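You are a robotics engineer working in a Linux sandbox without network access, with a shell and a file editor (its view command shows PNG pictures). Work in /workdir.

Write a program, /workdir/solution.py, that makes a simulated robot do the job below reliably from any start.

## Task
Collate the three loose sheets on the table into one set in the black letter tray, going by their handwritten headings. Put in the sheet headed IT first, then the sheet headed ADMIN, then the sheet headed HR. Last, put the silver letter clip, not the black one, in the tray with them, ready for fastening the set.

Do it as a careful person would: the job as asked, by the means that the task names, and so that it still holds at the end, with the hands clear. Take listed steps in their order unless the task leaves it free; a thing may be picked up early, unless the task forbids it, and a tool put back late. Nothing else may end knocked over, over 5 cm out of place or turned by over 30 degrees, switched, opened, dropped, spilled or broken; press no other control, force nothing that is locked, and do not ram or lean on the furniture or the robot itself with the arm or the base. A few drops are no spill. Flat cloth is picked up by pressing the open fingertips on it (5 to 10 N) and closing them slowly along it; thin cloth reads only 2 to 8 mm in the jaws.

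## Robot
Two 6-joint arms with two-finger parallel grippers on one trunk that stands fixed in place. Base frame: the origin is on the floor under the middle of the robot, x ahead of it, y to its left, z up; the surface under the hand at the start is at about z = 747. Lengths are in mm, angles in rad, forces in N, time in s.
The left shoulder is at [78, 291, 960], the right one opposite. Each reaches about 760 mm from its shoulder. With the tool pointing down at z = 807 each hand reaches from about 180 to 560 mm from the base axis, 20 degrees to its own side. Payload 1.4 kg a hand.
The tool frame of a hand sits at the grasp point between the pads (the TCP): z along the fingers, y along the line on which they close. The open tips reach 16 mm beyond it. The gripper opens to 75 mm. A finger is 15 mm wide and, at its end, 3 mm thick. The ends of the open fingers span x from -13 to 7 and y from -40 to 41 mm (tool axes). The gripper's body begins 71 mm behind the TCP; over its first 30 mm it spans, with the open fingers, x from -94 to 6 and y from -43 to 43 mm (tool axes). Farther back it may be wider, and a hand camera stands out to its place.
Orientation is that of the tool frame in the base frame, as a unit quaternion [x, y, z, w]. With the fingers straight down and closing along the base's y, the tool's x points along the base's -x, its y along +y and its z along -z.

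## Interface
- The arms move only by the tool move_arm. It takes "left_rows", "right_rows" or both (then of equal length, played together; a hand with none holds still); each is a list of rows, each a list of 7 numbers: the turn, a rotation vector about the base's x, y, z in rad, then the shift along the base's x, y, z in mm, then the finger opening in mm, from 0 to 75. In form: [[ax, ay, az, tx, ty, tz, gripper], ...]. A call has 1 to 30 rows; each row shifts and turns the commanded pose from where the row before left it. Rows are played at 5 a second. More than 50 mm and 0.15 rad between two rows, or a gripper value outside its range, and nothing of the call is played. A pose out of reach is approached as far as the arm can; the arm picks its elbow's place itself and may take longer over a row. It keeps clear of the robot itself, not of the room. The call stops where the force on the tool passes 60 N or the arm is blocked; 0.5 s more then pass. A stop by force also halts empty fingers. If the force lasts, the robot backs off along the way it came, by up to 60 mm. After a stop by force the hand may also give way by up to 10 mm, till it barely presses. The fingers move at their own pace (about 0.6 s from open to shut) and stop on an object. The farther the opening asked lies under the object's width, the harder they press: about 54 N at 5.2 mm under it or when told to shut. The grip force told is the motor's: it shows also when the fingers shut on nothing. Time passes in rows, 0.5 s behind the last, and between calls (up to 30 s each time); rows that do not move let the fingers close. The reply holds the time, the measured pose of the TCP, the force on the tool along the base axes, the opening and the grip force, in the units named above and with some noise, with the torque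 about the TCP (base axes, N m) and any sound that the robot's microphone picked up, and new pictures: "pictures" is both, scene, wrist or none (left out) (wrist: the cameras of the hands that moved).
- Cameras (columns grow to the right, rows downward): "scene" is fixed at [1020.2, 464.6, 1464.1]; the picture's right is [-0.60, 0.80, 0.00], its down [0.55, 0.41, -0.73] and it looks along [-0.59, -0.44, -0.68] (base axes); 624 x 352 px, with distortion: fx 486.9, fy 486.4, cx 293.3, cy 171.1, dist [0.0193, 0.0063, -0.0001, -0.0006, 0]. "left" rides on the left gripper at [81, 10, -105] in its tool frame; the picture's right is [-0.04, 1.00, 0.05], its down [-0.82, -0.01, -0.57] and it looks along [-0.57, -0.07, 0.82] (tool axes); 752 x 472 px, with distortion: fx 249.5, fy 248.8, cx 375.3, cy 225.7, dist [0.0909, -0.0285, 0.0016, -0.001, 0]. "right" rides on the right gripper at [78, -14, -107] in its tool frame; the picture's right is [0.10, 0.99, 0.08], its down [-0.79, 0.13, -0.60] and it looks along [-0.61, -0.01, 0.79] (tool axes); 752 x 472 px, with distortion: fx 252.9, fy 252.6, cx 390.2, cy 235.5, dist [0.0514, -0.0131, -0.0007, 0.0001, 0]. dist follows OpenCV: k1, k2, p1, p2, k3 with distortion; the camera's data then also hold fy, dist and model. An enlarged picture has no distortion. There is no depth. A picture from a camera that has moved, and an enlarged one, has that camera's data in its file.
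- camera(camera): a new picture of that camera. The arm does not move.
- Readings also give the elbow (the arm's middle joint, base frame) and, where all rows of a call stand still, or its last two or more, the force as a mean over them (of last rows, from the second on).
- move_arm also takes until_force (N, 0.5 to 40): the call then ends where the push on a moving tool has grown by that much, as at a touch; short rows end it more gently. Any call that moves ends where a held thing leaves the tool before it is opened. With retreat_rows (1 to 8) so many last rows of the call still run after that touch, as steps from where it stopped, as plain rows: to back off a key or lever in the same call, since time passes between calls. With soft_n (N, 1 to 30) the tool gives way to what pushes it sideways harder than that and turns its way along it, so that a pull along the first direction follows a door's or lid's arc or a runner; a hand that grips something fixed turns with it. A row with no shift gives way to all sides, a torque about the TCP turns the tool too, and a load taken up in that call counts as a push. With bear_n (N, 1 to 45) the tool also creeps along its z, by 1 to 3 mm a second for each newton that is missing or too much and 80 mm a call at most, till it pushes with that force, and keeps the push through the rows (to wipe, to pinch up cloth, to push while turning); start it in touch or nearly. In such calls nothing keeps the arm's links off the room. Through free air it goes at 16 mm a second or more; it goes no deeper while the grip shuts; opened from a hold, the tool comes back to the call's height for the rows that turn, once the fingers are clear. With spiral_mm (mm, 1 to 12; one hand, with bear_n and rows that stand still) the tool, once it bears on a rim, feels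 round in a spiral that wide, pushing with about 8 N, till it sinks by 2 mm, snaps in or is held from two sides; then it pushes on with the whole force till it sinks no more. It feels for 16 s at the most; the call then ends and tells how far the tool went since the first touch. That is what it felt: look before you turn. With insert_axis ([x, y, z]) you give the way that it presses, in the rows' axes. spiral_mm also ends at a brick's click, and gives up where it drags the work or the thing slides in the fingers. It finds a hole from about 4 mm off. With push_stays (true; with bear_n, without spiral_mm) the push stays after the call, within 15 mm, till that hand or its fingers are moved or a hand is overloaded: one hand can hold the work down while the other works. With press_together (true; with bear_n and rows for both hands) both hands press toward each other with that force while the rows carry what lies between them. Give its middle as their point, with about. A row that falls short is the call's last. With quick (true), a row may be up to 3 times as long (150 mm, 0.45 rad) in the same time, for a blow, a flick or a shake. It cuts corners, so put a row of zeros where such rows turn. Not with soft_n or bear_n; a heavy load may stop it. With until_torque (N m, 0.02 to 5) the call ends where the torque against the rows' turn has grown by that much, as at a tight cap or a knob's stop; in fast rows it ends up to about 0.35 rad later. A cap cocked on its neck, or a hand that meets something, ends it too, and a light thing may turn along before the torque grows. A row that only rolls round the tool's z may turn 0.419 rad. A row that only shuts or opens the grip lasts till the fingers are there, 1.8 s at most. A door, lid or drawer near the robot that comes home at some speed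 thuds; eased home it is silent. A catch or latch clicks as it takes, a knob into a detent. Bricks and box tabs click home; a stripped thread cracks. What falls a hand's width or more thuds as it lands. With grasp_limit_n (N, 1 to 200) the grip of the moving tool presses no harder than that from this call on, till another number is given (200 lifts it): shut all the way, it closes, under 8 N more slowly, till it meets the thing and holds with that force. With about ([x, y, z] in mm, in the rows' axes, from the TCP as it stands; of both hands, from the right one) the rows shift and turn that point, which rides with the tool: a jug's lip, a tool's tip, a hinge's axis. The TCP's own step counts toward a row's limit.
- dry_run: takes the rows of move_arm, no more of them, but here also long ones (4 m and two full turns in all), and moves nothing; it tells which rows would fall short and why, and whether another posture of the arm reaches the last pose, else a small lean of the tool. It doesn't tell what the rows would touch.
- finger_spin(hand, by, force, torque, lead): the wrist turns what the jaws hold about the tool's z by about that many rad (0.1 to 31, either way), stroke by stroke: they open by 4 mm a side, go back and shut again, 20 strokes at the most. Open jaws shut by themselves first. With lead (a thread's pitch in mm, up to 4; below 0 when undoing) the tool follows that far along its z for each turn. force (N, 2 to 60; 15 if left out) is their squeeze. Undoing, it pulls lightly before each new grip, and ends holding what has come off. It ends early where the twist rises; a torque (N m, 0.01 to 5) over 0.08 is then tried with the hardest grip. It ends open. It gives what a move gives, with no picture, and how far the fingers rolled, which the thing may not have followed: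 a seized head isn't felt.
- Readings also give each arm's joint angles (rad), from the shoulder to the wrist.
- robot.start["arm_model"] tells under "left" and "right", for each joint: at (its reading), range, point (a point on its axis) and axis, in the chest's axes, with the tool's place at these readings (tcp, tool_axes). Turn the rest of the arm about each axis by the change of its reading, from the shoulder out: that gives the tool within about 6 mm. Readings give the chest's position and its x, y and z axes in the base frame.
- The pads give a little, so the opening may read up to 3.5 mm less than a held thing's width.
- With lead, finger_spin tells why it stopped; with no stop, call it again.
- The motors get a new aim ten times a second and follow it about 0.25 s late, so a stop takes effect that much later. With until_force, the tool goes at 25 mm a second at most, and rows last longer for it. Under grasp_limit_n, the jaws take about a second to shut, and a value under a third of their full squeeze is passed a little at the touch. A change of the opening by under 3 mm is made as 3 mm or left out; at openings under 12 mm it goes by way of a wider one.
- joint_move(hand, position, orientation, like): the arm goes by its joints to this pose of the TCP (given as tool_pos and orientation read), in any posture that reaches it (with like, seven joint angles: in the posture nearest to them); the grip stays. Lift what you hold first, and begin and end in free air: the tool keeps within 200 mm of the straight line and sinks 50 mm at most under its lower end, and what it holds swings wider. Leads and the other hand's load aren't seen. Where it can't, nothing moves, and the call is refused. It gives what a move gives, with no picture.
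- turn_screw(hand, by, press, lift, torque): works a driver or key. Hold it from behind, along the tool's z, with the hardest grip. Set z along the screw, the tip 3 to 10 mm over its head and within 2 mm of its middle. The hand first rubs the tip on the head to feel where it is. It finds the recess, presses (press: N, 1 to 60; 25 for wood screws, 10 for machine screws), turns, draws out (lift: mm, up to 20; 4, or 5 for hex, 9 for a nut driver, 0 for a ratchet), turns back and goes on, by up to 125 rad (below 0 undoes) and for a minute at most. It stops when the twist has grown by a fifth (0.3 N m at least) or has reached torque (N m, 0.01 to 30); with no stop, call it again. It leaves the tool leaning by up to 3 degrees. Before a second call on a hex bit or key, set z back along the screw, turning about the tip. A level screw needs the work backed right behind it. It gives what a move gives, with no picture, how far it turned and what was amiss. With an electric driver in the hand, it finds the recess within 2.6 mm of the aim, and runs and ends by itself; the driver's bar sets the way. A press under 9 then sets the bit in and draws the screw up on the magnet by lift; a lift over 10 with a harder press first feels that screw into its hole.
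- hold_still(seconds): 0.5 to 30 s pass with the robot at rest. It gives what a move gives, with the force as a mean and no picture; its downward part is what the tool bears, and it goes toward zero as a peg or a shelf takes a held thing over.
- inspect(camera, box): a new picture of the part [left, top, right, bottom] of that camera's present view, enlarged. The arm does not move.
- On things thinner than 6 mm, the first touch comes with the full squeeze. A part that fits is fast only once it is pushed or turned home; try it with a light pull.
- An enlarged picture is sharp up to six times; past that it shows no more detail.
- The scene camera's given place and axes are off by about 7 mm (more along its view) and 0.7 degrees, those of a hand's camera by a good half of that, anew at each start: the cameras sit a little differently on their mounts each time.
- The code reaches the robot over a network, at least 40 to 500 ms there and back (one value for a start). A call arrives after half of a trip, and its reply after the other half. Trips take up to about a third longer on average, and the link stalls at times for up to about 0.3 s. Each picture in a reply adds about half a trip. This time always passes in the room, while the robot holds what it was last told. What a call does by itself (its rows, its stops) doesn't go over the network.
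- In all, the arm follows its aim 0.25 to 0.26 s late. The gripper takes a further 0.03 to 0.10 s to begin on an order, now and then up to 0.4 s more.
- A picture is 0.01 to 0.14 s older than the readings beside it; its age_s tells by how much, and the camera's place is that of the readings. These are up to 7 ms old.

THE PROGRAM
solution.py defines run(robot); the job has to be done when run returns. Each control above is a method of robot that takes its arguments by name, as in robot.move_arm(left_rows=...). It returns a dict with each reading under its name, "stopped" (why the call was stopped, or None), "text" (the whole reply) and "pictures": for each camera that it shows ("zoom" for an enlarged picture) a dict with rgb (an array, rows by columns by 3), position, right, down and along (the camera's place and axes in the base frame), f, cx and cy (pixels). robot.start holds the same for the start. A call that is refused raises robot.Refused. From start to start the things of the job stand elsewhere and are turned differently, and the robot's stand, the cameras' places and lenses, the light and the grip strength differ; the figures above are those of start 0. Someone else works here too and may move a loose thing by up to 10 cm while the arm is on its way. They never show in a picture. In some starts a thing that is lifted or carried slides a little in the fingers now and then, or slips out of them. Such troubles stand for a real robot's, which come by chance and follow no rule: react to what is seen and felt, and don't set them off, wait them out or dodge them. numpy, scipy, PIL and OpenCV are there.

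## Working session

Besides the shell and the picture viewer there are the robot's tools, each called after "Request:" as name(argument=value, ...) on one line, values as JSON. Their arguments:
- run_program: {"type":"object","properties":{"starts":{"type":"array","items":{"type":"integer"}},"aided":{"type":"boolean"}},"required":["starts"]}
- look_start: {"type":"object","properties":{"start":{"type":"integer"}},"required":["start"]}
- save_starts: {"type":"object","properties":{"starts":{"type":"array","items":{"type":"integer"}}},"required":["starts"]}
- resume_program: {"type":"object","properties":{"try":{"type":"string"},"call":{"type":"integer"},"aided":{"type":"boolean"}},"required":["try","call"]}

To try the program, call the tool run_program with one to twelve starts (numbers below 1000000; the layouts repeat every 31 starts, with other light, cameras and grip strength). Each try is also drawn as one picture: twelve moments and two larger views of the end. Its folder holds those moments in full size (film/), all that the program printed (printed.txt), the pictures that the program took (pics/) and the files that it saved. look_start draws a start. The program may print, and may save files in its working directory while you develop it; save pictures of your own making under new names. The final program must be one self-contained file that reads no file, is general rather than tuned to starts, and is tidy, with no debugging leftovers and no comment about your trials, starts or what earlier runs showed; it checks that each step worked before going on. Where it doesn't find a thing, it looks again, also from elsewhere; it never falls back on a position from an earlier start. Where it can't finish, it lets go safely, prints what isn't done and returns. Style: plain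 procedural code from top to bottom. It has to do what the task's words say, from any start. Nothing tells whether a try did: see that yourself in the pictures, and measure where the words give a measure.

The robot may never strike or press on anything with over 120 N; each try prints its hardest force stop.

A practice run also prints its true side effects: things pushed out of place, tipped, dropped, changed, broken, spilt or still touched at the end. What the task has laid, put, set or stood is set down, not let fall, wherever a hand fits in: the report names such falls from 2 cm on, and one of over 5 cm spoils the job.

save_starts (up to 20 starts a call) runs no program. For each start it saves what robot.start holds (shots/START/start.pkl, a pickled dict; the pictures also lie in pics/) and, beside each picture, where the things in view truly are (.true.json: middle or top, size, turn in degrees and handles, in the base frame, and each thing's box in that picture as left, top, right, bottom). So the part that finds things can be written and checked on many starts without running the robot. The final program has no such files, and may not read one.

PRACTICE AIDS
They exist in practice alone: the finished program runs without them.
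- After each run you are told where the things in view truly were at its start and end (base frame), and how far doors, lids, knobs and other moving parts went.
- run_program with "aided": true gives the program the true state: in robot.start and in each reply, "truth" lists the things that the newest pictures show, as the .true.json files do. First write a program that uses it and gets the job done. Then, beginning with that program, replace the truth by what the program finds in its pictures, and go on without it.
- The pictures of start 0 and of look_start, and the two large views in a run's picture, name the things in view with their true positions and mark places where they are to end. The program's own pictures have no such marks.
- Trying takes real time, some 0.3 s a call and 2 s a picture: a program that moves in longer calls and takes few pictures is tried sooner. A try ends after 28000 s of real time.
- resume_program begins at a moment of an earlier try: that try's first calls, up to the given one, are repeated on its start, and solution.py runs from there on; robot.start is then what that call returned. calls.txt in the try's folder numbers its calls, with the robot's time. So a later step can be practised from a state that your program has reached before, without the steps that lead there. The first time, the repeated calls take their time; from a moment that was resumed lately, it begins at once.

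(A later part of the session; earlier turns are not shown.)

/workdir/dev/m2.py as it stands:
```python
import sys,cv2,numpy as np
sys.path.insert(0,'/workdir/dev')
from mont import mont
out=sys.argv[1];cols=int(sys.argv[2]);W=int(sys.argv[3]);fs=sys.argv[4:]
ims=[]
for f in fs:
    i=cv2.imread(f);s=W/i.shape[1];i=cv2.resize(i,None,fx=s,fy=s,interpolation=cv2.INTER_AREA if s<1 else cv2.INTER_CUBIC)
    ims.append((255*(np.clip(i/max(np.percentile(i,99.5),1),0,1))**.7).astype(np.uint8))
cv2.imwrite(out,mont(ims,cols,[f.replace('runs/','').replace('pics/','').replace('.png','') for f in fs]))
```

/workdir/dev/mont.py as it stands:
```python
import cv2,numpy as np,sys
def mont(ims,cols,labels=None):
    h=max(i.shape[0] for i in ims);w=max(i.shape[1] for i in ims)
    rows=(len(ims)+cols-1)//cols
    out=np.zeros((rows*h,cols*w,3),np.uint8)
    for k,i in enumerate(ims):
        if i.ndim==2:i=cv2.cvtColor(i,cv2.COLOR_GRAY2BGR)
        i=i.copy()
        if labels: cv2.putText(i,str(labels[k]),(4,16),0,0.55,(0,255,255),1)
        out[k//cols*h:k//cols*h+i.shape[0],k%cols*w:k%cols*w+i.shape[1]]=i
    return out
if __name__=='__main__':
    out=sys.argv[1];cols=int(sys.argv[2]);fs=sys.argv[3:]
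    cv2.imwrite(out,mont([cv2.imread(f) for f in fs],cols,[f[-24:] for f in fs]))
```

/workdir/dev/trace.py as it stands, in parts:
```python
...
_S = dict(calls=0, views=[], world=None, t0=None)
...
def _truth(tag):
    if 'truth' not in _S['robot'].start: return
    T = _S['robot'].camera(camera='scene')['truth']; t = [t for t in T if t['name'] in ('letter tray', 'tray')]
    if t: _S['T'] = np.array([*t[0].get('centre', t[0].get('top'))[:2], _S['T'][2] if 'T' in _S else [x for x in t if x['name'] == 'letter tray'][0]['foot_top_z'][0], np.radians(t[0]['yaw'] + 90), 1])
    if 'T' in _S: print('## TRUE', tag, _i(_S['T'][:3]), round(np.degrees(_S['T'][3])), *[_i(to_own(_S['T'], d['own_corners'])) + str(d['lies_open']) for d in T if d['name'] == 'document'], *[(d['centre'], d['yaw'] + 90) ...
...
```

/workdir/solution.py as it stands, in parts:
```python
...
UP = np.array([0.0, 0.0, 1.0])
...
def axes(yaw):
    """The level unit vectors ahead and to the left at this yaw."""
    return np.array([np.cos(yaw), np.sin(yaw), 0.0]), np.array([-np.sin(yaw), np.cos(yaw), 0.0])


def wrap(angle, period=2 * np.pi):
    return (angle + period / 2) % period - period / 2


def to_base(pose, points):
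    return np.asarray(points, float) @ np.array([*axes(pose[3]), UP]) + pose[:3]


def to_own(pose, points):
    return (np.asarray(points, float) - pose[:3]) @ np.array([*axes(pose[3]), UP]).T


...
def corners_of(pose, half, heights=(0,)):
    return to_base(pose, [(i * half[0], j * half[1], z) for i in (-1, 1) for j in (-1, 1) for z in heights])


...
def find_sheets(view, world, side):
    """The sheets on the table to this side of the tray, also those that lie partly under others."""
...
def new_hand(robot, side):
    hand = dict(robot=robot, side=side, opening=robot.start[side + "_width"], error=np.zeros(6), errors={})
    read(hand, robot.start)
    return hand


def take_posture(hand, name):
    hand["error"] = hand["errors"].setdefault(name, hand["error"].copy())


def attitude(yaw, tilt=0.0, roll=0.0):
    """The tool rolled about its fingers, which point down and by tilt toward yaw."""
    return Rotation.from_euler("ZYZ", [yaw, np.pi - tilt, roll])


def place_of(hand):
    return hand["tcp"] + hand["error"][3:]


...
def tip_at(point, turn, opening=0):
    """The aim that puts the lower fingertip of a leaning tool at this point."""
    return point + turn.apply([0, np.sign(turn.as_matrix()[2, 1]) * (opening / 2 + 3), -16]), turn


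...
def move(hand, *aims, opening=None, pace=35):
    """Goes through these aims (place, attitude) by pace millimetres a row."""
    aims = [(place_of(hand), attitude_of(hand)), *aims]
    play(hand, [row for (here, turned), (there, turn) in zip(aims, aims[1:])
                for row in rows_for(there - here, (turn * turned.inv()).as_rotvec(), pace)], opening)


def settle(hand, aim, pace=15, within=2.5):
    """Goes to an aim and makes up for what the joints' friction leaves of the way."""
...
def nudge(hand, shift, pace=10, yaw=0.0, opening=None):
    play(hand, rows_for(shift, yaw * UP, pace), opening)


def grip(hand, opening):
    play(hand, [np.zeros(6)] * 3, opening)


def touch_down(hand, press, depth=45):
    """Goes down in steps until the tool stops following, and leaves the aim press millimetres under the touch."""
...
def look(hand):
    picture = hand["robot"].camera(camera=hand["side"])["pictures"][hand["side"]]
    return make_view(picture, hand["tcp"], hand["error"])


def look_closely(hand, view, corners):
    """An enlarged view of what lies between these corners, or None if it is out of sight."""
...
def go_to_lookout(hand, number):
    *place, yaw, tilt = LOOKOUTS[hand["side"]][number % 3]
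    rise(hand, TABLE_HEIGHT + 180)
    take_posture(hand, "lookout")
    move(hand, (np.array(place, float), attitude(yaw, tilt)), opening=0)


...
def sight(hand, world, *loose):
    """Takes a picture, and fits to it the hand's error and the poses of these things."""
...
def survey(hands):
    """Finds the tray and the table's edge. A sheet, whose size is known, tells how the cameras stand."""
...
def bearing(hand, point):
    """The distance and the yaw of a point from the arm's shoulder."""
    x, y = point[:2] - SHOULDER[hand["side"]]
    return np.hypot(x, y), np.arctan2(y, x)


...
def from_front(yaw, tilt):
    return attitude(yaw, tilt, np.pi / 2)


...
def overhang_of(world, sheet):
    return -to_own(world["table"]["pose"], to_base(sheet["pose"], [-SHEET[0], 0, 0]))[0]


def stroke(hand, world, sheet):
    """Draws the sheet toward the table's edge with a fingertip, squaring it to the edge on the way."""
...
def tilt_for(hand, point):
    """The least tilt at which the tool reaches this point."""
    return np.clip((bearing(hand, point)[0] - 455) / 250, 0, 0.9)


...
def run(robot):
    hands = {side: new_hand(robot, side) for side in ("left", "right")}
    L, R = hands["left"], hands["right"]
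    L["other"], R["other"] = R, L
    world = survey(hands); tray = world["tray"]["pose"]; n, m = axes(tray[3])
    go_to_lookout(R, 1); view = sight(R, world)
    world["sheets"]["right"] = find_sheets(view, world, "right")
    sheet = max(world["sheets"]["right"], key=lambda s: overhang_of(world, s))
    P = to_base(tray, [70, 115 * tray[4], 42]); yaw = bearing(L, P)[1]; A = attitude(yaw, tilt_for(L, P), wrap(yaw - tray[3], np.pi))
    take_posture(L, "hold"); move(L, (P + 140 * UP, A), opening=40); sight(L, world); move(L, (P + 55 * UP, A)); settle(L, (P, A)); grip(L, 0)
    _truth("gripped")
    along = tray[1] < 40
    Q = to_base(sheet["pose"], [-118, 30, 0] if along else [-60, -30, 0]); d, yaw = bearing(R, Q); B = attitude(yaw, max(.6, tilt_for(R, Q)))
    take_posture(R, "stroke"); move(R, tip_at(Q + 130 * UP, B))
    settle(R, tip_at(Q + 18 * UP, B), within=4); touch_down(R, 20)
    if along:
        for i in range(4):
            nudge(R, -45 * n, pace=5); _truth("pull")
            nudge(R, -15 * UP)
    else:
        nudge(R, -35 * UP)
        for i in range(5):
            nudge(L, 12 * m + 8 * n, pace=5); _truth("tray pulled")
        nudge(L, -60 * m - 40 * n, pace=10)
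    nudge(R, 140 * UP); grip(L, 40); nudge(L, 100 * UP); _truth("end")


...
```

```bash
cd /workdir; sed -n '158,168p' runs/013_start2/calls.txt | cut -c1-160; awk '/take_at_edge done/,/file_sheet done/' runs/013_start2/log.txt | grep -v TRUE | cut -c1-150 | head -24; grep TRUE runs/014_start19/log.txt | cut -c1-220 | awk '{print $3,$4,$5,$6,$7,$8}'; grep TRUE runs/013_start19/log.txt | awk '{print $3,$4,$5,$7}'
```

```text
158 207.5 s move_arm
159 209.4 s move_arm
160 210.3 s move_arm
161 211.2 s move_arm
162 212.7 s move_arm
163 212.8 s camera
164 215.0 s move_arm
165 217.5 s move_arm
166 217.8 s camera
167 220.9 s move_arm
168 221.1 s camera
## 162 take_at_edge done sheet(513,-274,758 59.7) hand [-126,0,7] w 1.5
   164 file_sheet/nudge r [13,22,120] -> [ 473.3 -368.2  890.5] F [1,-1,-4] w 1.5  
   165 file_sheet/nudge r [50,86,140] -> [ 525.3 -284.1 1034.1] F [3,-2,-2] w 1.5  
## TRAY MOVED v45 tray(499,38,758 39.6 s1.158) 0.71
   167 file_sheet/move r [53,71,101] -> [ 580.3 -214.5 1131. ] F [-5,2,-6] w 1.5  
## TRAY MOVED v46 tray(560,22,758 55.7 s1.158) 0.50
   169 file_sheet/move r [-6,266,4] -> [ 571.5   51.5 1149.7] F [-13,-6,-7] w 1.5  
   tray still v47 tray(560,22,758 55.7 s1.158) 0.47
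   171 file_sheet/move r [-99,-149,-334] -> [477.1 -93.6 819.5] F [1,1,0] w 1.5  
   172 file_sheet/settle/move r [12,20,-14] -> [488.2 -76.5 805. ] F [-6,-2,2] w 1.5  
   173 file_sheet/settle/nudge r [0,2,0] -> [489.2 -75.1 804. ] F [-3,0,2] w 1.5  
   174 file_sheet/nudge r [0,0,6] -> [486.1 -75.3 802.2] F [0,0,-4] w 19.8  
   175 file_sheet/nudge r [-23,-34,28] -> [ 467.5 -107.2  829.3] F [5,2,-4] w 19.8  
   176 file_sheet/go_to_lookout/rise/nudge r [0,0,108] -> [ 462.8 -107.8  934.3] F [-2,1,-2] w 19.8  
   177 file_sheet/go_to_lookout/move r [-3,-78,98] -> [ 461.1 -186.7 1038.1] F [-6,-1,-4] w 0.0  
   tray still v48 tray(560,22,758 55.7 s1.158) 0.49
## 179 sight file_sheet right v49 (-1.8 -0.7 -1.7|-4 -1 -1) 0.83 0.00 0.37
## 179 file_sheet done cpu 29
survey [524,28,752] 40 [[-144,410,1],[-202,209,2],[83,126,4],[141,328,6]]1.0 [[-153,-217,1],[-81,-414,0],[198,-310,0],[123,-116,15]]1.0 [[-78,-215,0],[-27,-418,2],[262,-345,3],[209,-141,3]]1.0
free pull [524,28,752] 40 [[-144,410,1],[-202,209,2],[83,126,4],[141,328,6]]1.0 [[-139,-249,1],[-39,-434,0],[223,-294,0],[121,-117,23]]1.0
free pull [525,26,752] 40 [[-142,413,1],[-202,212,2],[83,126,4],[142,328,6]]1.0 [[-134,-259,1],[-27,-440,0],[229,-289,0],[119,-119,25]]1.0
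free pull [527,20,752] 38 [[-147,412,1],[-207,211,2],[78,127,4],[137,328,6]]1.0 [[-120,-278,1],[3,-449,0],[244,-276,0],[119,-121,27]]1.0
held pull [530,18,752] 38 [[-146,415,1],[-207,214,2],[76,127,4],[138,328,6]]1.0 [[-119,-282,1],[7,-451,0],[246,-273,5],[117,-121,27]]1.0
held pull [531,16,752] 38 [[-144,416,1],[-207,215,2],[78,127,4],[140,327,6]]1.0 [[-116,-284,1],[11,-451,0],[247,-272,0],[113,-123,33]]1.0
held pull [532,16,752] 38 [[-143,415,1],[-206,214,2],[78,126,4],[140,326,6]]1.0 [[-117,-284,1],[9,-451,0],[246,-273,0],[113,-122,33]]1.0
held pull [532,16,752] 38 [[-143,415,1],[-206,214,2],[78,126,4],[140,326,6]]1.0 [[-117,-284,1],[10,-452,0],[246,-273,0],[113,-122,33]]1.0
end [531,16,752] 38 [[-142,414,1],[-205,213,2],[79,125,4],[141,325,6]]1.0 [[-126,-270,1],[-10,-445,0],[238,-282,0],[117,-121,29]]1.0 [[-53,-250,0],[43,-437,2],[307,-302,3],[211,-115,3]]1.0
survey [524,28,752] 40 [[-153,-217,1],[-81,-414,0],[198,-310,0],[123,-116,15]]1.0
clear_corner [524,28,752] 40 [[-153,-217,1],[-81,-414,0],[198,-310,0],[123,-116,15]]1.0
scoop [524,28,752] 40 [[-153,-217,1],[-81,-414,0],[198,-310,0],[123,-116,15]]1.0
file_sheet [524,28,752] 40 [[-153,-217,1],[-81,-414,0],[198,-310,0],[123,-116,15]]1.0
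stroke [514,-50,752] 22 [[-165,-211,1],[-96,-410,0],[184,-313,0],[114,-117,16]]1.0
take_at_edge [514,-50,752] 22 [[-165,-211,1],[-96,-410,0],[184,-313,0],[114,-117,16]]1.0
stroke [505,-75,752] 15 [[-160,-215,-2],[-87,-411,-6],[190,-310,1],[117,-116,16]]1.0
take_at_edge [480,-140,752] -3 [[-110,-125,-119],[-23,-298,-200],[150,-324,2],[103,-120,15]]0.62
```

```bash
cd /workdir; grep -n '##' runs/013_start19/log.txt | grep -v TRUE | sed -n '14,30p' | cut -c1-150; sed -n '1,3p' runs/013_start19/calls.txt
cat > dev/exp1.py <<'E'


def run(robot):
    import pickle
    hands = {side: new_hand(robot, side) for side in ("left", "right")}
    L, R = hands["left"], hands["right"]
    L["other"], R["other"] = R, L
    world = survey(hands); tray = world["tray"]["pose"]; n, m = axes(tray[3])
    go_to_lookout(R, 1); view = sight(R, world)
    world["sheets"]["right"] = find_sheets(view, world, "right")
    sheet = max(world["sheets"]["right"], key=lambda s: overhang_of(world, s))
    C = to_base(tray, [110, -130, 15])
    move(R, (to_base(tray, [20, -270, 110]), attitude(tray[3] + 0.7, 0.9))); v = look(R)
    look_closely(R, v, corners_of(np.r_[C, 0, 1], (50, 50), (-10, 40)))
    P = to_base(tray, [30, -115 * tray[4], 42]); yaw = bearing(R, P)[1]; A = attitude(yaw, tilt_for(R, P), wrap(yaw - tray[3], np.pi))
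    take_posture(R, "hold"); move(R, (P + 140 * UP, A), opening=40); sight(R, world); move(R, (P + 55 * UP, A)); settle(R, (P, A)); grip(R, 0)
    _truth("gripped")
    for i in range(4):
        nudge(R, 10 * UP, pace=5); _truth("lift")
    look(R)
    for i in range(2):
        nudge(R, 10 * m, pace=5); _truth("shift")
    nudge(R, -40 * UP, pace=5); _truth("down")
    grip(R, 40); nudge(R, 100 * UP); _truth("free")
    stroke(R, world, sheet)
E
cat src/p*.py dev/exp1.py dev/trace.py > solution.py
```

```text
30:## 25 sight rehearse left v16 (-0.7 -0.6 -0.9|-1 3 -4) 0.54 0.00 0.12
33:## 28 sight scoop left v18 (-0.4 -2.3 0.7|0 0 3) 0.74 0.00 0.35 sheet(325,212,753 23.1)
47:## 41 scoop done sheet(325,212,753 23.1) hand [100,79,21] w 1.6
64:## 58 sight file_sheet left v23 (-1.2 0.5 -0.0|-4 -3 -3) 0.89 0.00
65:## 58 file_sheet done cpu 13
69:## 62 sight find_headed right v25 (-0.6 0.8 -2.6|7 9 1) 0.82 0.00
70:## sheets sheet(710,-155,753 60.8)0.46 sheet(770,-124,753 54.9)0.42
71:## heading v26 {'IT': 0.65, 'ADMIN': 0.75, 'HR': 0.69}
72:## heading v27 {'IT': 0.68, 'ADMIN': 0.46, 'HR': 0.59}
75:## 67 sight stand_by left v29 (-1.1 -1.1 -0.4|3 -6 1) 0.82 0.73 0.03 0.18
78:## 70 sight rehearse right v31 (0.2 2.0 -2.2|13 -4 1) 0.74 0.34 0.14 0.05
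81:## 73 sight stroke right v33 (1.2 2.1 -2.3|8 0 -2) 0.00 0.20 0.26 0.41 sheet(707,-155,753 60.8)
94:## 86 stroke done sheet(566,-329,753 42.1) hand [-64,-36,102] w 0.0
97:## TRAY MOVED v34 tray(512,-49,753 22.0 s1.127) 0.76
98:## 90 sight take_at_edge right v35 (1.3 3.2 -3.3|0 14 1) 0.36 0.13 0.35 -0.07 sheet(572,-327,753 38.1)
104:## 95 take_at_edge done sheet(572,-327,753 38.1) hand [-125,1,7] w 0.0
110:## 100 sight find_headed right v37 (-0.6 0.4 -2.5|6 10 -1) 0.86 0.10 0.26 -0.11
1 2.2 s move_arm
2 5.3 s move_arm
3 5.4 s camera
```

Request:
run_program(starts=[19], aided=true)

```text
start 19: the program ran to its end; ended at 70 s after 62 calls; force stops 0; side effects: in tray was pushed out of place; picture: runs/016_start19/film.png
truly, at the start (base frame, mm): document middle [328.0, 214.0, 752.0], its own corners [[150.0, 250.0, 753.0], [235.0, 58.0, 754.0], [506.0, 178.0, 756.0], [421.0, 370.0, 758.0]], 100% lying open; tray top [524.0, 28.0, 756.0], turned -50.0 degrees; document middle [710.0, -160.0, 753.0], its own corners [[546.0, -237.0, 753.0], [728.0, -341.0, 752.0], [875.0, -82.0, 752.0], [693.0, 18.0, 767.0]], 100% lying open; document middle [774.0, -128.0, 752.0], its own corners [[602.0, -187.0, 752.0], [772.0, -309.0, 754.0], [946.0, -68.0, 755.0], [775.0, 54.0, 755.0]], 100% lying open; letter clip middle [637.0, 373.0, 759.0], turned 162.0 degrees; letter tray middle [524.0, 28.0, 786.0], turned -50.0 degrees
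truly, at the end (base frame, mm): document middle [354.0, 193.0, 752.0], its own corners [[194.0, 278.0, 753.0], [220.0, 70.0, 754.0], [514.0, 107.0, 756.0], [488.0, 315.0, 758.0]], 100% lying open; tray top [509.0, -30.0, 756.0], turned -70.0 degrees; document middle [611.0, -274.0, 752.0], its own corners [[430.0, -292.0, 753.0], [568.0, -450.0, 752.0], [792.0, -256.0, 752.0], [656.0, -99.0, 762.0]], 100% lying open; document middle [781.0, -175.0, 752.0], its own corners [[602.0, -209.0, 752.0], [753.0, -355.0, 754.0], [959.0, -142.0, 755.0], [809.0, 4.0, 755.0]], 100% lying open; letter clip middle [637.0, 373.0, 759.0], turned 162.0 degrees; letter tray middle [509.0, -30.0, 786.0], turned -70.0 degrees
truly, parts that move: silver clip jaw turns from 0 (shut) to 30 (open) degrees: -0 at the start, -0 to -0 on the way, -0 at the end; punch lever turns from 0 (shut) to 30 (open) degrees: -0 at the start, -0 to -0 on the way, -0 at the end; clear key slides from 0 (shut) to 2 (open) mm: -0 at the start, -0 to -0 on the way, -0 at the end; zero key slides from 0 (shut) to 2 (open) mm: -0 at the start, -0 to -0 on the way, -0 at the end; one key slides from 0 (shut) to 2 (open) mm: -0 at the start, -0 to -0 on the way, -0 at the end
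```

```bash
cd /workdir; grep TRUE runs/016_start19/log.txt | awk '{print $3,$4,$5,$7,$8}'; grep -A9 'TRUE gripped' runs/016_start19/log.txt | grep -v TRUE | cut -c1-110; ls runs/016_start19/pics | tr '\n' ' '
```

```text
survey [524,28,752] 40 [[-153,-217,1],[-81,-414,0],[198,-310,0],[123,-116,15]]1.0 [[-78,-215,0],[-27,-418,2],[262,-345,3],[209,-141,3]]1.0
gripped [521,36,752] 39 [[-152,-224,1],[-73,-419,0],[202,-307,0],[122,-117,22]]1.0 [[-77,-224,0],[-22,-426,2],[265,-348,3],[209,-146,3]]1.0
lift [521,36,752] 39 [[-151,-224,1],[-73,-419,0],[202,-307,0],[122,-117,22]]1.0 [[-77,-224,0],[-22,-426,2],[265,-348,3],[209,-146,3]]1.0
lift [522,37,752] 39 [[-153,-224,1],[-74,-417,0],[201,-307,0],[122,-117,25]]1.0 [[-78,-224,0],[-23,-426,2],[263,-348,3],[207,-146,3]]1.0
lift [523,37,752] 39 [[-152,-220,1],[-75,-415,0],[201,-305,0],[122,-117,33]]1.0 [[-79,-223,0],[-24,-426,2],[263,-348,3],[207,-145,3]]1.0
lift [524,36,752] 39 [[-151,-215,1],[-74,-410,0],[202,-302,0],[122,-118,45]]1.0 [[-79,-222,0],[-24,-424,2],[263,-346,3],[206,-144,3]]1.0
shift [524,37,752] 39 [[-152,-216,1],[-74,-411,0],[202,-301,1],[120,-120,53]]1.0 [[-80,-222,0],[-25,-425,2],[262,-347,3],[206,-145,3]]1.0
shift [522,40,752] 38 [[-149,-224,2],[-66,-416,0],[207,-297,1],[120,-119,53]]1.0 [[-76,-227,0],[-18,-429,2],[268,-346,3],[208,-145,3]]1.0
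down [518,46,752] 37 [[-146,-233,1],[-58,-424,0],[211,-298,0],[121,-116,36]]1.0 [[-73,-236,0],[-11,-436,2],[273,-349,3],[210,-148,3]]1.0
free [518,45,752] 37 [[-146,-233,1],[-58,-424,0],[212,-301,0],[123,-115,18]]1.0 [[-73,-236,0],[-10,-436,2],[274,-348,3],[211,-147,3]]1.0
stroke [509,-30,752] 20 [[-164,-219,1],[-88,-415,0],[189,-309,0],[115,-115,10]]1.0 [[26,-200,0],[118,-389,2],[385,-259,3],[294,-71,3]]1.0
   26 nudge r [0,0,10] -> [620.3 -52.2 801.6] F [-2,-2,2] w 3.5  
   28 nudge r [0,0,10] -> [621.2 -51.  806.9] F [8,2,0] w 3.5  
   30 nudge r [0,0,10] -> [622.1 -50.4 812.9] F [-2,-1,0] w 3.1  
   32 nudge r [0,0,10] -> [623.  -50.8 821.3] F [-2,-1,-2] w 3.1  
   35 nudge r [-6,8,0] -> [620.8 -48.1 827.6] F [10,3,0] w 3.1  
000_left.json 000_left.png 000_right.json 000_right.png 000_scene.json 000_scene.png 004_left.json 004_left.png 006_left.json 006_left.png 009_right.json 009_right.png 010_scene.json 010_scene.png 012_left.json 012_left.png 013_right.json 013_right.png 016_right.json 016_right.png 017_zoom.json 017_zoom.png 019_left.json 019_left.png 020_right.json 020_right.png 029_scene.json 029_scene.png 031_scene.json 031_scene.png 033_scene.json 033_scene.png 035_scene.json 035_scene.png 037_scene.json 037_scene.png 038_right.json 038_right.png 040_scene.json 040_scene.png 042_scene.json 042_scene.png 044_scene.json 044_scene.png 047_scene.json 047_scene.png 049_left.json 049_left.png 050_right.json 050_right.png 069_right.json 069_right.png 070_scene.json 070_scene.png 
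```

```bash
cd /workdir; P=runs/016_start19/pics; python dev/m2.py v/a.png 2 640 $P/017_zoom.png $P/038_right.png $P/042_scene.png $P/070_scene.png && echo ok
```

```text
ok
```

View /workdir/v/a.png

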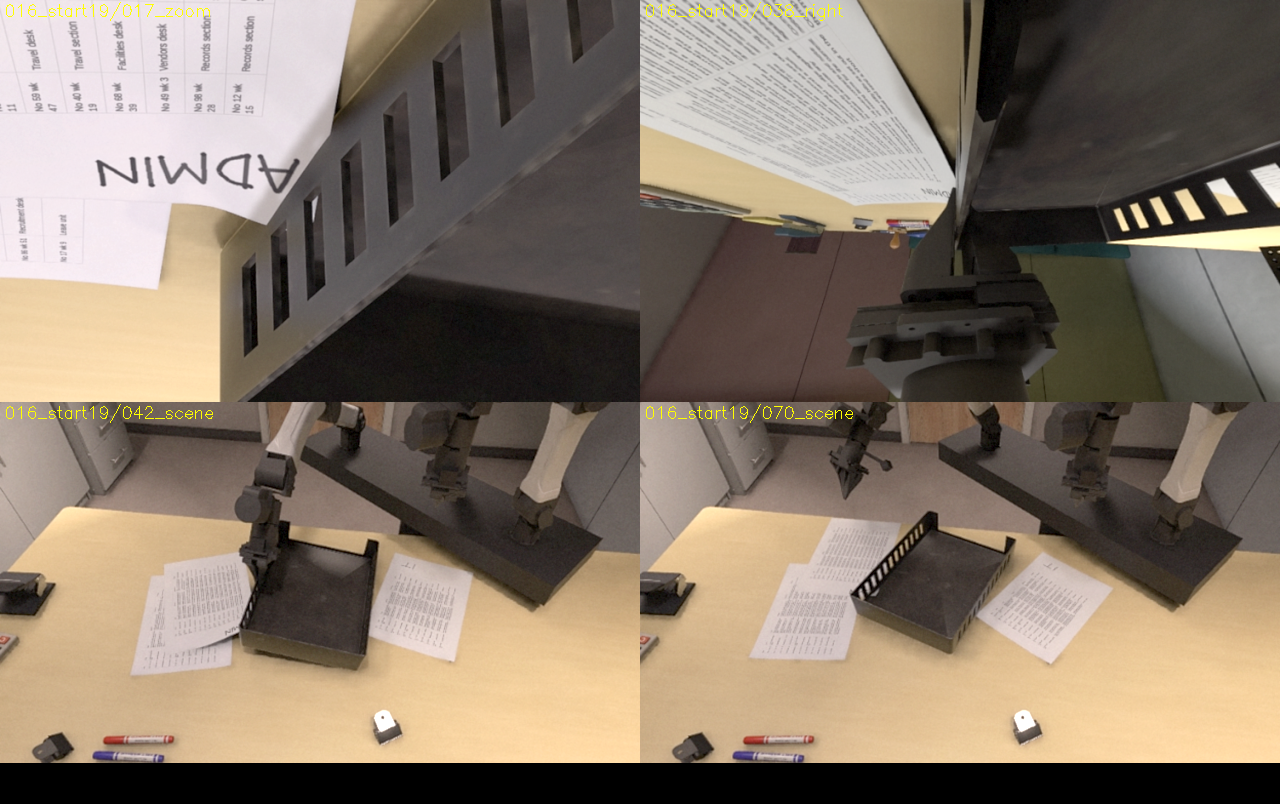

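```bash
cd /workdir; for r in 015_start21 015_start19 014_start2 014_start3; do echo $r; grep TRUE runs/$r/log.txt | sed 's/tray pulled/tp/;s/free pull/fp/;s/held pull/hp/' | awk '{print $3,$4,$5,$7}'; done; grep -v '##' runs/015_start21/log.txt | tail -12 | cut -c1-100
```

```text
015_start21
survey [482,164,757] 49 [[-152,-223,2],[-74,-418,0],[202,-308,1],[123,-116,17]]1.0
gripped [489,157,757] 49 [[-149,-211,2],[-81,-410,0],[199,-313,1],[132,-116,12]]1.0
tp [488,166,757] 48 [[-146,-244,2],[-51,-432,0],[215,-298,1],[117,-117,23]]1.0
tp [486,179,757] 48 [[-159,-269,4],[-47,-446,0],[203,-283,1],[83,-119,31]]1.0
tp [483,190,757] 48 [[-173,-296,1],[-37,-456,0],[189,-264,1],[45,-122,37]]1.0
tp [481,203,757] 49 [[-186,-298,1],[-48,-457,0],[177,-263,1],[30,-123,38]]1.0
tp [477,218,757] 49 [[-191,-299,1],[-53,-457,0],[171,-262,1],[25,-123,37]]1.0
end [494,163,757] 50 [[-166,-223,2],[-68,-409,0],[195,-271,1],[87,-128,83]]1.0
015_start19
survey [524,28,752] 40 [[-153,-217,1],[-81,-414,0],[198,-310,0],[123,-116,15]]1.0
gripped [528,24,752] 39 [[-150,-213,1],[-78,-411,0],[202,-309,0],[128,-115,17]]1.0
pull [529,23,752] 39 [[-159,-207,1],[-94,-407,0],[188,-314,0],[123,-119,17]]1.0
pull [524,18,752] 38 [[-160,-209,1],[-92,-409,0],[189,-314,0],[121,-118,17]]1.0
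pull [524,18,752] 38 [[-160,-209,1],[-93,-408,0],[189,-314,0],[120,-119,18]]1.0
pull [524,18,752] 38 [[-160,-209,1],[-93,-408,0],[189,-314,0],[120,-119,18]]1.0
end [524,18,752] 38 [[-160,-209,1],[-93,-408,0],[189,-314,0],[120,-119,18]]1.0
014_start2
survey [496,59,756] 40 [[-153,-231,1],[-70,-424,0],[203,-307,0],[121,-114,5]]1.0
fp [496,59,756] 40 [[-141,-249,1],[-45,-436,0],[219,-300,0],[123,-113,6]]1.0
fp [497,58,756] 40 [[-136,-258,1],[-33,-441,0],[225,-293,0],[122,-111,7]]1.0
fp [497,58,756] 40 [[-136,-258,1],[-33,-441,0],[225,-293,0],[122,-111,7]]1.0
hp [497,58,756] 40 [[-135,-261,1],[-29,-443,0],[227,-292,0],[120,-112,7]]1.0
hp [497,58,756] 40 [[-135,-263,1],[-27,-443,0],[228,-292,0],[120,-112,7]]1.0
hp [497,58,756] 40 [[-135,-263,1],[-27,-443,0],[228,-292,0],[120,-112,7]]1.0
hp [497,58,756] 40 [[-134,-264,1],[-26,-444,0],[228,-291,0],[120,-112,7]]1.0
end [497,58,756] 40 [[-141,-249,1],[-44,-435,0],[219,-299,0],[122,-113,8]]1.0
014_start3
survey [509,59,757] 43 [[-154,-224,2],[-76,-419,0],[199,-309,1],[122,-114,4]]1.0
fp [509,59,757] 43 [[-135,-257,1],[-36,-441,0],[226,-301,1],[126,-116,4]]1.0
fp [509,59,757] 43 [[-127,-299,1],[2,-464,0],[236,-281,1],[107,-116,4]]1.0
fp [510,58,757] 43 [[-124,-309,1],[13,-469,0],[239,-276,1],[103,-115,4]]1.0
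hp [510,58,757] 43 [[-123,-309,1],[13,-469,0],[239,-275,1],[102,-115,4]]1.0
hp [510,58,757] 43 [[-123,-309,1],[13,-469,0],[239,-275,1],[102,-115,4]]1.0
hp [510,58,757] 43 [[-124,-311,1],[14,-469,0],[237,-274,1],[100,-116,4]]1.0
hp [510,58,757] 43 [[-124,-312,1],[15,-469,0],[237,-273,1],[99,-115,4]]1.0
end [510,58,757] 43 [[-142,-316,2],[1,-471,0],[219,-270,1],[77,-115,4]]1.0
   26 touch_down/nudge r [0,0,-3] -> [690.1 -59.3 787.9] F [-3,-1,4] w 0.0  
   27 touch_down/nudge r [0,0,-12] -> [695.5 -57.2 787.1] F [-9,-4,6] w 0.0  
   28 nudge r [0,0,-35] -> [702.2 -54.8 784.7] F [-11,-4,15] w 0.0  
   29 nudge l [-4,14,0] -> [433.9 306.6 803.6] F [0,-1,0] w 2.9  
   31 nudge l [-4,14,0] -> [431.9 319.6 804. ] F [2,-1,1] w 2.9  
   33 nudge l [-4,14,0] -> [428.7 331.3 803.8] F [5,-2,1] w 2.9  
   35 nudge l [-4,14,0] -> [425.4 344.2 804.2] F [4,-3,-1] w 2.9  
   37 nudge l [-4,14,0] -> [420.9 359.1 803.7] F [3,-1,0] w 2.9  
   39 nudge l [19,-70,0] -> [435.4 299.  803.6] F [-2,1,2] w 2.9  
   40 nudge r [0,0,140] -> [682.1 -62.1 849.5] F [-4,-1,-3] w 0.0  
   41 grip l [0,0,0] -> [436.8 299.  804. ] F [1,0,0] w 39.8  
   42 nudge l [0,0,100] -> [425.6 297.3 893.7] F [0,0,-3] w 39.8  
```

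```bash
cd /workdir; cat > dev/exp2.py <<'E'


def run(robot):
    hands = {side: new_hand(robot, side) for side in ("left", "right")}
    L, R = hands["left"], hands["right"]
    R["opening"] = 0; R["error"] = np.r_[np.radians([-2.5, -.4, .7]), -5, 0, -8]
    tray = np.array([496, 59, 756, np.radians(40), 1.16]); _S['T'] = tray.copy()
    _truth("start"); print(to_own(tray, place_of(R)))
    for n, m, z, yaw, tilt in [(-305, -310, 60, .35, 1.15), (-285, -290, 130, .3, 1.15), (-250, -260, 190, .25, 1.15), (-210, -230, 240, .15, 1.15), (-180, -210, 280, .05, 1.2), (-170, -200, 320, 0, 1.25), (-170, -200, 360, 0, 1.25), (-170, -200, 400, 0, 1.25)]:
        move(R, (to_base(tray, [n, m, z]), from_front(tray[3] + yaw, tilt)), pace=15); _truth("lift")
E
cat src/p*.py dev/exp2.py dev/trace.py > solution.py
```

```text
(no output)
```

Request:
resume_program(try="013_start2", call=162, aided=true)

```text
start 2: the program ran to its end; ended at 228 s after 17 calls; force stops 0; side effects: admin is still touched; picture: runs/017_start2/film.png
truly, at the start (base frame, mm): document middle [303.0, 246.0, 756.0], its own corners [[125.0, 282.0, 757.0], [209.0, 90.0, 758.0], [481.0, 209.0, 761.0], [396.0, 401.0, 762.0]], 100% lying open; tray top [496.0, 59.0, 760.0], turned -50.0 degrees; document middle [688.0, -131.0, 757.0], its own corners [[527.0, -216.0, 757.0], [715.0, -311.0, 756.0], [849.0, -46.0, 756.0], [662.0, 49.0, 761.0]], 100% lying open; document middle [746.0, -97.0, 756.0], its own corners [[574.0, -156.0, 756.0], [744.0, -279.0, 757.0], [918.0, -38.0, 759.0], [748.0, 85.0, 759.0]], 100% lying open; letter clip middle [428.0, 446.0, 763.0], turned -2.0 degrees; silver clip jaw middle [428.0, 439.0, 768.0], turned to -0.0 degrees (shut 0.0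, open 30.0); letter tray middle [496.0, 59.0, 791.0], turned -50.0 degrees
truly, at the end (base frame, mm): document middle [495.0, 40.0, 760.0], its own corners [[313.0, 30.0, 762.0], [444.0, -134.0, 762.0], [676.0, 51.0, 760.0], [545.0, 215.0, 766.0]], 100% lying open; tray top [501.0, 50.0, 760.0], turned -48.0 degrees; document middle [534.0, -173.0, 1050.0], its own corners [[427.0, -123.0, 1181.0], [553.0, -290.0, 1175.0], [631.0, -232.0, 910.0], [492.0, -76.0, 905.0]], 32% lying open; document middle [746.0, -97.0, 756.0], its own corners [[574.0, -156.0, 757.0], [744.0, -279.0, 758.0], [918.0, -38.0, 759.0], [748.0, 85.0, 759.0]], 100% lying open; letter clip middle [511.0, 481.0, 763.0], turned -2.0 degrees; silver clip jaw middle [510.0, 474.0, 768.0], turned to -0.0 degrees (shut 0.0, open 30.0)
truly, parts that move: silver clip jaw turns from 0 (shut) to 30 (open) degrees: -0 at the start, -0 to -0 on the way, -0 at the end; punch lever turns from 0 (shut) to 30 (open) degrees: -0 at the start, -0 to -0 on the way, -0 at the end; clear key slides from 0 (shut) to 2 (open) mm: -0 at the start, -0 to -0 on the way, -0 at the end; zero key slides from 0 (shut) to 2 (open) mm: -0 at the start, -0 to -0 on the way, -0 at the end; one key slides from 0 (shut) to 2 (open) mm: -0 at the start, -0 to -0 on the way, -0 at the end; equals key slides from 0 (shut) to 2 (open) mm: -0 at the start, -0 to -0 on the way, -0 at the end; two key slides from 0 (shut) to 2 (open) mm: -0 at the start, -0 to -0 on the way, -0 at the end
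```

```bash
cd /workdir; r=$(ls -d runs/* | tail -1); echo $r; grep TRUE $r/log.txt | awk '{print $3,$4,$5,$7}'; grep -v TRUE $r/log.txt | cut -c1-100
```

```text
runs/017_start2
start [496,59,756] 40 [[-366,-222,17],[-293,-418,10],[-17,-311,0],[-93,-115,5]]1.0
lift [496,59,756] 40 [[-352,-217,65],[-278,-413,68],[-13,-311,0],[-91,-115,5]]1.0
lift [496,59,756] 40 [[-323,-192,138],[-259,-393,138],[-15,-311,2],[-91,-116,5]]0.9
lift [496,59,756] 40 [[-282,-159,198],[-232,-362,199],[-11,-307,20],[-92,-115,4]]0.74
lift [501,50,756] 42 [[-233,-111,247],[-212,-319,255],[-2,-293,54],[-102,-116,4]]0.56
lift [501,50,756] 42 [[-193,-89,284],[-193,-298,290],[-1,-288,75],[-111,-118,27]]0.43
lift [501,50,756] 42 [[-176,-78,327],[-192,-288,324],[-22,-302,99],[-110,-119,51]]0.39
lift [501,50,756] 42 [[-171,-80,385],[-188,-288,379],[-97,-298,113],[-89,-88,109]]0.32
lift [501,50,756] 42 [[-171,-79,425],[-189,-287,419],[-91,-296,154],[-88,-87,149]]0.33
[-320.  -318.9   10.9]
   2 move r [6,16,49] -> [ 468.  -377.5  825.7] F [3,-5,-2] w 1.5  
   4 move r [1,31,68] -> [ 470.9 -346.3  894.3] F [4,-5,-3] w 1.5  
   6 move r [6,45,60] -> [ 476.  -300.   954.6] F [5,-3,-3] w 1.5  
   8 move r [12,48,49] -> [ 489.5 -251.5 1006.3] F [1,-1,0] w 1.5  
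   10 move r [9,34,38] -> [ 497.8 -217.2 1041.9] F [1,-1,-1] w 1.5  
   12 move r [2,14,42] -> [ 498.5 -204.  1079.5] F [-2,0,-2] w 1.5  
   14 move r [1,1,44] -> [ 500.3 -203.9 1126.2] F [-4,1,-3] w 1.5  
   16 move r [-1,0,38] -> [ 500.1 -203.1 1167.1] F [-3,1,-4] w 1.5  
```

```bash
cd /workdir
cat > dev/exp1.py <<'E'


def run(robot):
    hands = {side: new_hand(robot, side) for side in ("left", "right")}
    L, R = hands["left"], hands["right"]
    L["other"], R["other"] = R, L
    world = survey(hands); tray = world["tray"]["pose"]; n, m = axes(tray[3])
    go_to_lookout(R, 1); view = sight(R, world)
    world["sheets"]["right"] = find_sheets(view, world, "right")
    sheet = max(world["sheets"]["right"], key=lambda s: overhang_of(world, s))
    P = to_base(tray, [120, 115 * tray[4], 46]); yaw = bearing(L, P)[1]; A = attitude(yaw, tilt_for(L, P), wrap(yaw - tray[3], np.pi))
    take_posture(L, "hold"); move(L, (P + 140 * UP, A), opening=50); sight(L, world); move(L, (P + 55 * UP, A)); settle(L, (P, A)); grip(L, 0)
    _truth("gripped")
    Q = to_base(sheet["pose"], [-118, 0, 0]); d, yaw = bearing(R, Q); B = attitude(yaw, max(.6, tilt_for(R, Q)))
    take_posture(R, "stroke"); move(R, tip_at(Q + 130 * UP, B))
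    settle(R, tip_at(Q + 18 * UP, B), within=4); touch_down(R, 40)
    _truth("pinned")
    for i in range(4):
        nudge(L, 10 * m + 6 * n, pace=5); _truth("tp")
    nudge(R, 25 * UP)
    nudge(R, -40 * n, pace=5); _truth("drag")
    nudge(R, 40 * UP)
    nudge(L, -40 * m - 24 * n, pace=10); _truth("back")
    touch_down(R, 20)
    for i in range(2):
        nudge(R, -40 * n, pace=5); _truth("drag")
    nudge(R, 140 * UP); grip(L, 40); nudge(L, 100 * UP); _truth("end")
E
cat src/p*.py dev/exp1.py dev/trace.py > solution.py
```

```text
(no output)
```

Request:
run_program(starts=[8,14,19], aided=true)

```text
start 8: the program ran to its end; ended at 91 s after 60 calls; force stops 0; side effects: none; picture: runs/018_start8/film.png
truly, at the start (base frame, mm): document middle [315.0, 246.0, 755.0], its own corners [[138.0, 286.0, 756.0], [218.0, 92.0, 756.0], [492.0, 206.0, 759.0], [412.0, 399.0, 760.0]], 100% lying open; tray top [507.0, 54.0, 758.0], turned -51.0 degrees; document middle [689.0, -140.0, 755.0], its own corners [[523.0, -215.0, 755.0], [704.0, -321.0, 754.0], [854.0, -65.0, 755.0], [674.0, 39.0, 768.0]], 100% lying open; document middle [752.0, -109.0, 754.0], its own corners [[578.0, -163.0, 754.0], [745.0, -290.0, 756.0], [925.0, -55.0, 757.0], [759.0, 73.0, 758.0]], 100% lying open; letter clip middle [523.0, 433.0, 762.0], turned 131.0 degrees; letter tray middle [507.0, 54.0, 788.0], turned -51.0 degrees; silver clip jaw middle [529.0, 437.0, 767.0], turned to -0.0 degrees (shut 0.0, open 30.0)
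truly, at the end (base frame, mm): document middle [312.0, 258.0, 755.0], its own corners [[136.0, 304.0, 756.0], [210.0, 107.0, 756.0], [488.0, 212.0, 759.0], [414.0, 408.0, 760.0]], 100% lying open; tray top [500.0, 60.0, 758.0], turned -52.0 degrees; document middle [595.0, -210.0, 755.0], its own corners [[436.0, -298.0, 755.0], [625.0, -389.0, 754.0], [754.0, -122.0, 754.0], [567.0, -37.0, 778.0]], 100% lying open; document middle [753.0, -105.0, 754.0], its own corners [[579.0, -160.0, 754.0], [746.0, -287.0, 756.0], [926.0, -50.0, 757.0], [759.0, 77.0, 758.0]], 100% lying open; letter clip middle [523.0, 433.0, 762.0], turned 131.0 degrees; letter tray middle [500.0, 60.0, 788.0], turned -52.0 degrees; silver clip jaw middle [529.0, 437.0, 767.0], turned to -0.0 degrees (shut 0.0, open 30.0)
truly, parts that move: silver clip jaw turns from 0 (shut) to 30 (open) degrees: -0 at the start, -0 to -0 on the way, -0 at the end; punch lever turns from 0 (shut) to 30 (open) degrees: -0 at the start, -0 to -0 on the way, -0 at the end; clear key slides from 0 (shut) to 2 (open) mm: -0 at the start, -0 to -0 on the way, -0 at the end

start 14: the program ran to its end; ended at 67 s after 55 calls; force stops 0; side effects: none; picture: runs/018_start14/film.png
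truly, at the start (base frame, mm): document middle [297.0, 263.0, 754.0], its own corners [[117.0, 291.0, 755.0], [210.0, 103.0, 756.0], [476.0, 235.0, 758.0], [383.0, 423.0, 759.0]], 100% lying open; tray top [501.0, 84.0, 758.0], turned -48.0 degrees; document middle [693.0, -102.0, 754.0], its own corners [[531.0, -186.0, 755.0], [718.0, -282.0, 753.0], [854.0, -17.0, 754.0], [667.0, 77.0, 767.0]], 100% lying open; document middle [756.0, -63.0, 754.0], its own corners [[587.0, -128.0, 754.0], [761.0, -244.0, 755.0], [926.0, 3.0, 757.0], [751.0, 119.0, 757.0]], 100% lying open; letter clip middle [549.0, 386.0, 761.0], turned -179.0 degrees; letter tray middle [501.0, 84.0, 788.0], turned -48.0 degrees; silver clip jaw middle [549.0, 393.0, 766.0], turned to -0.0 degrees (shut 0.0, open 30.0)
truly, at the end (base frame, mm): document middle [296.0, 271.0, 754.0], its own corners [[117.0, 304.0, 755.0], [205.0, 113.0, 756.0], [475.0, 237.0, 758.0], [387.0, 428.0, 759.0]], 100% lying open; tray top [498.0, 87.0, 758.0], turned -48.0 degrees; document middle [656.0, -130.0, 755.0], its own corners [[498.0, -219.0, 755.0], [687.0, -309.0, 753.0], [814.0, -40.0, 754.0], [626.0, 42.0, 783.0]], 100% lying open; document middle [756.0, -63.0, 754.0], its own corners [[587.0, -128.0, 754.0], [762.0, -244.0, 755.0], [926.0, 3.0, 757.0], [751.0, 119.0, 757.0]], 100% lying open; letter clip middle [549.0, 386.0, 761.0], turned -179.0 degrees; silver clip jaw middle [549.0, 393.0, 766.0], turned to -0.0 degrees (shut 0.0, open 30.0); letter tray middle [498.0, 87.0, 788.0], turned -48.0 degrees
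truly, parts that move: silver clip jaw turns from 0 (shut) to 30 (open) degrees: -0 at the start, -0 to -0 on the way, -0 at the end; punch lever turns from 0 (shut) to 30 (open) degrees: -0 at the start, -0 to -0 on the way, -0 at the end

start 19: the program ran to its end; ended at 67 s after 56 calls; force stops 0; side effects: none; picture: runs/018_start19/film.png
truly, at the start (base frame, mm): document middle [328.0, 214.0, 752.0], its own corners [[150.0, 250.0, 753.0], [235.0, 58.0, 754.0], [506.0, 178.0, 756.0], [421.0, 370.0, 758.0]], 100% lying open; tray top [524.0, 28.0, 756.0], turned -50.0 degrees; document middle [710.0, -160.0, 753.0], its own corners [[546.0, -237.0, 753.0], [728.0, -341.0, 752.0], [875.0, -82.0, 752.0], [693.0, 18.0, 767.0]], 100% lying open; document middle [774.0, -128.0, 752.0], its own corners [[602.0, -187.0, 752.0], [772.0, -309.0, 754.0], [946.0, -68.0, 755.0], [775.0, 54.0, 755.0]], 100% lying open; letter clip middle [637.0, 373.0, 759.0], turned 162.0 degrees; letter tray middle [524.0, 28.0, 786.0], turned -50.0 degrees
truly, at the end (base frame, mm): document middle [326.0, 229.0, 752.0], its own corners [[149.0, 271.0, 753.0], [227.0, 76.0, 754.0], [503.0, 187.0, 756.0], [424.0, 381.0, 758.0]], 100% lying open; tray top [518.0, 35.0, 756.0], turned -51.0 degrees; document middle [703.0, -149.0, 753.0], its own corners [[535.0, -218.0, 753.0], [712.0, -330.0, 752.0], [871.0, -79.0, 752.0], [694.0, 30.0, 768.0]], 100% lying open; document middle [763.0, -129.0, 752.0], its own corners [[586.0, -169.0, 752.0], [741.0, -309.0, 754.0], [940.0, -89.0, 755.0], [785.0, 52.0, 755.0]], 100% lying open; letter clip middle [637.0, 373.0, 759.0], turned 162.0 degrees; letter tray middle [518.0, 35.0, 786.0], turned -51.0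 degrees; silver clip jaw middle [639.0, 380.0, 764.0], turned to -0.0 degrees (shut 0.0, open 30.0)
truly, parts that move: silver clip jaw turns from 0 (shut) to 30 (open) degrees: -0 at the start, -0 to -0 on the way, -0 at the end; punch lever turns from 0 (shut) to 30 (open) degrees: -0 at the start, -0 to -0 on the way, -0 at the end; clear key slides from 0 (shut) to 2 (open) mm: -0 at the start, -0 to -0 on the way, -0 at the end
```

```bash
cd /workdir; for r in runs/018*; do echo $r; grep TRUE $r/log.txt | awk '{print $3,$4,$5,$7}'; grep TRUE $r/log.txt | tail -1 | awk '{print $8}'; done
```

```text
runs/018_start14
survey [501,84,753] 42 [[-158,-221,2],[-84,-417,0],[195,-311,1],[119,-116,14]]1.0
gripped [501,84,753] 42 [[-158,-220,2],[-84,-417,0],[194,-312,1],[119,-117,11]]1.0
pinned [502,83,753] 42 [[-152,-226,2],[-74,-421,0],[201,-309,1],[122,-117,13]]1.0
tp [501,87,753] 42 [[-156,-231,2],[-74,-424,0],[200,-307,1],[117,-117,16]]1.0
tp [500,97,753] 42 [[-166,-242,2],[-74,-431,0],[193,-303,1],[99,-119,23]]1.0
tp [497,108,753] 42 [[-176,-257,2],[-73,-439,0],[186,-294,1],[78,-120,28]]1.0
tp [494,119,753] 42 [[-186,-272,2],[-71,-448,0],[178,-284,1],[55,-121,32]]1.0
drag [494,119,753] 42 [[-224,-259,2],[-119,-440,0],[138,-292,1],[29,-120,30]]1.0
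back [498,87,753] 42 [[-205,-227,2],[-122,-420,0],[151,-303,1],[63,-120,38]]1.0
drag [498,87,753] 42 [[-205,-227,2],[-122,-420,0],[151,-303,1],[63,-120,38]]1.0
drag [498,87,753] 42 [[-205,-227,2],[-122,-420,0],[151,-303,1],[63,-120,38]]1.0
end [498,87,753] 42 [[-205,-227,2],[-125,-421,0],[150,-306,1],[65,-119,30]]1.0
[[-78,-219,1],[-25,-423,2],[262,-349,4],[209,-146,4]]1.0
runs/018_start19
survey [524,28,752] 40 [[-153,-217,1],[-81,-414,0],[198,-310,0],[123,-116,15]]1.0
gripped [525,26,752] 40 [[-153,-215,1],[-80,-412,0],[198,-308,0],[124,-116,20]]1.0
pinned [523,28,752] 40 [[-137,-241,1],[-45,-430,0],[222,-299,1],[126,-117,24]]1.0
tp [521,30,752] 39 [[-133,-247,1],[-36,-433,0],[226,-294,1],[126,-116,26]]1.0
tp [516,35,752] 38 [[-131,-258,0],[-24,-440,0],[232,-288,0],[123,-117,32]]1.0
tp [512,42,752] 37 [[-127,-270,2],[-12,-445,1],[236,-282,0],[118,-120,38]]1.0
tp [510,49,752] 36 [[-123,-276,2],[-1,-448,1],[241,-275,0],[118,-119,40]]1.0
drag [510,51,752] 36 [[-140,-247,2],[-42,-433,0],[220,-294,1],[121,-115,35]]1.0
back [518,35,752] 39 [[-146,-207,1],[-79,-406,0],[203,-311,0],[134,-115,16]]1.0
drag [518,35,752] 39 [[-146,-207,1],[-79,-406,0],[203,-311,0],[134,-115,16]]1.0
drag [518,35,752] 39 [[-146,-207,1],[-79,-406,0],[203,-311,0],[134,-115,16]]1.0
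end [518,35,752] 39 [[-146,-207,1],[-79,-406,0],[203,-311,0],[134,-115,16]]1.0
[[-76,-201,0],[-43,-408,2],[250,-362,3],[218,-155,3]]1.0
runs/018_start8
survey [507,54,754] 39 [[-157,-219,1],[-83,-415,0],[195,-311,1],[120,-117,14]]1.0
gripped [506,55,754] 38 [[-152,-222,1],[-75,-417,0],[201,-308,1],[123,-115,12]]1.0
pinned [506,55,754] 38 [[-133,-245,2],[-38,-432,0],[227,-298,1],[129,-117,22]]1.0
tp [504,58,754] 38 [[-135,-250,2],[-36,-435,0],[226,-296,1],[125,-118,24]]1.0
tp [501,69,754] 38 [[-144,-266,2],[-32,-443,1],[220,-286,1],[103,-120,29]]1.0
tp [499,79,754] 38 [[-152,-279,2],[-29,-450,1],[212,-277,0],[83,-122,33]]1.0
tp [497,91,754] 38 [[-162,-297,1],[-25,-456,2],[200,-263,1],[54,-123,37]]1.0
drag [497,91,754] 38 [[-202,-286,1],[-73,-452,0],[161,-271,1],[26,-122,35]]1.0
back [500,60,754] 38 [[-200,-242,1],[-103,-428,0],[160,-290,1],[55,-122,46]]1.0
drag [500,60,754] 38 [[-230,-244,1],[-136,-432,0],[129,-299,1],[32,-118,25]]1.0
drag [500,60,754] 38 [[-270,-245,1],[-176,-432,0],[89,-298,0],[-8,-118,24]]1.0
end [500,60,754] 38 [[-271,-243,1],[-178,-431,0],[88,-300,0],[-7,-118,24]]1.0
[[-73,-222,0],[-20,-425,2],[268,-349,3],[215,-146,4]]1.0
```

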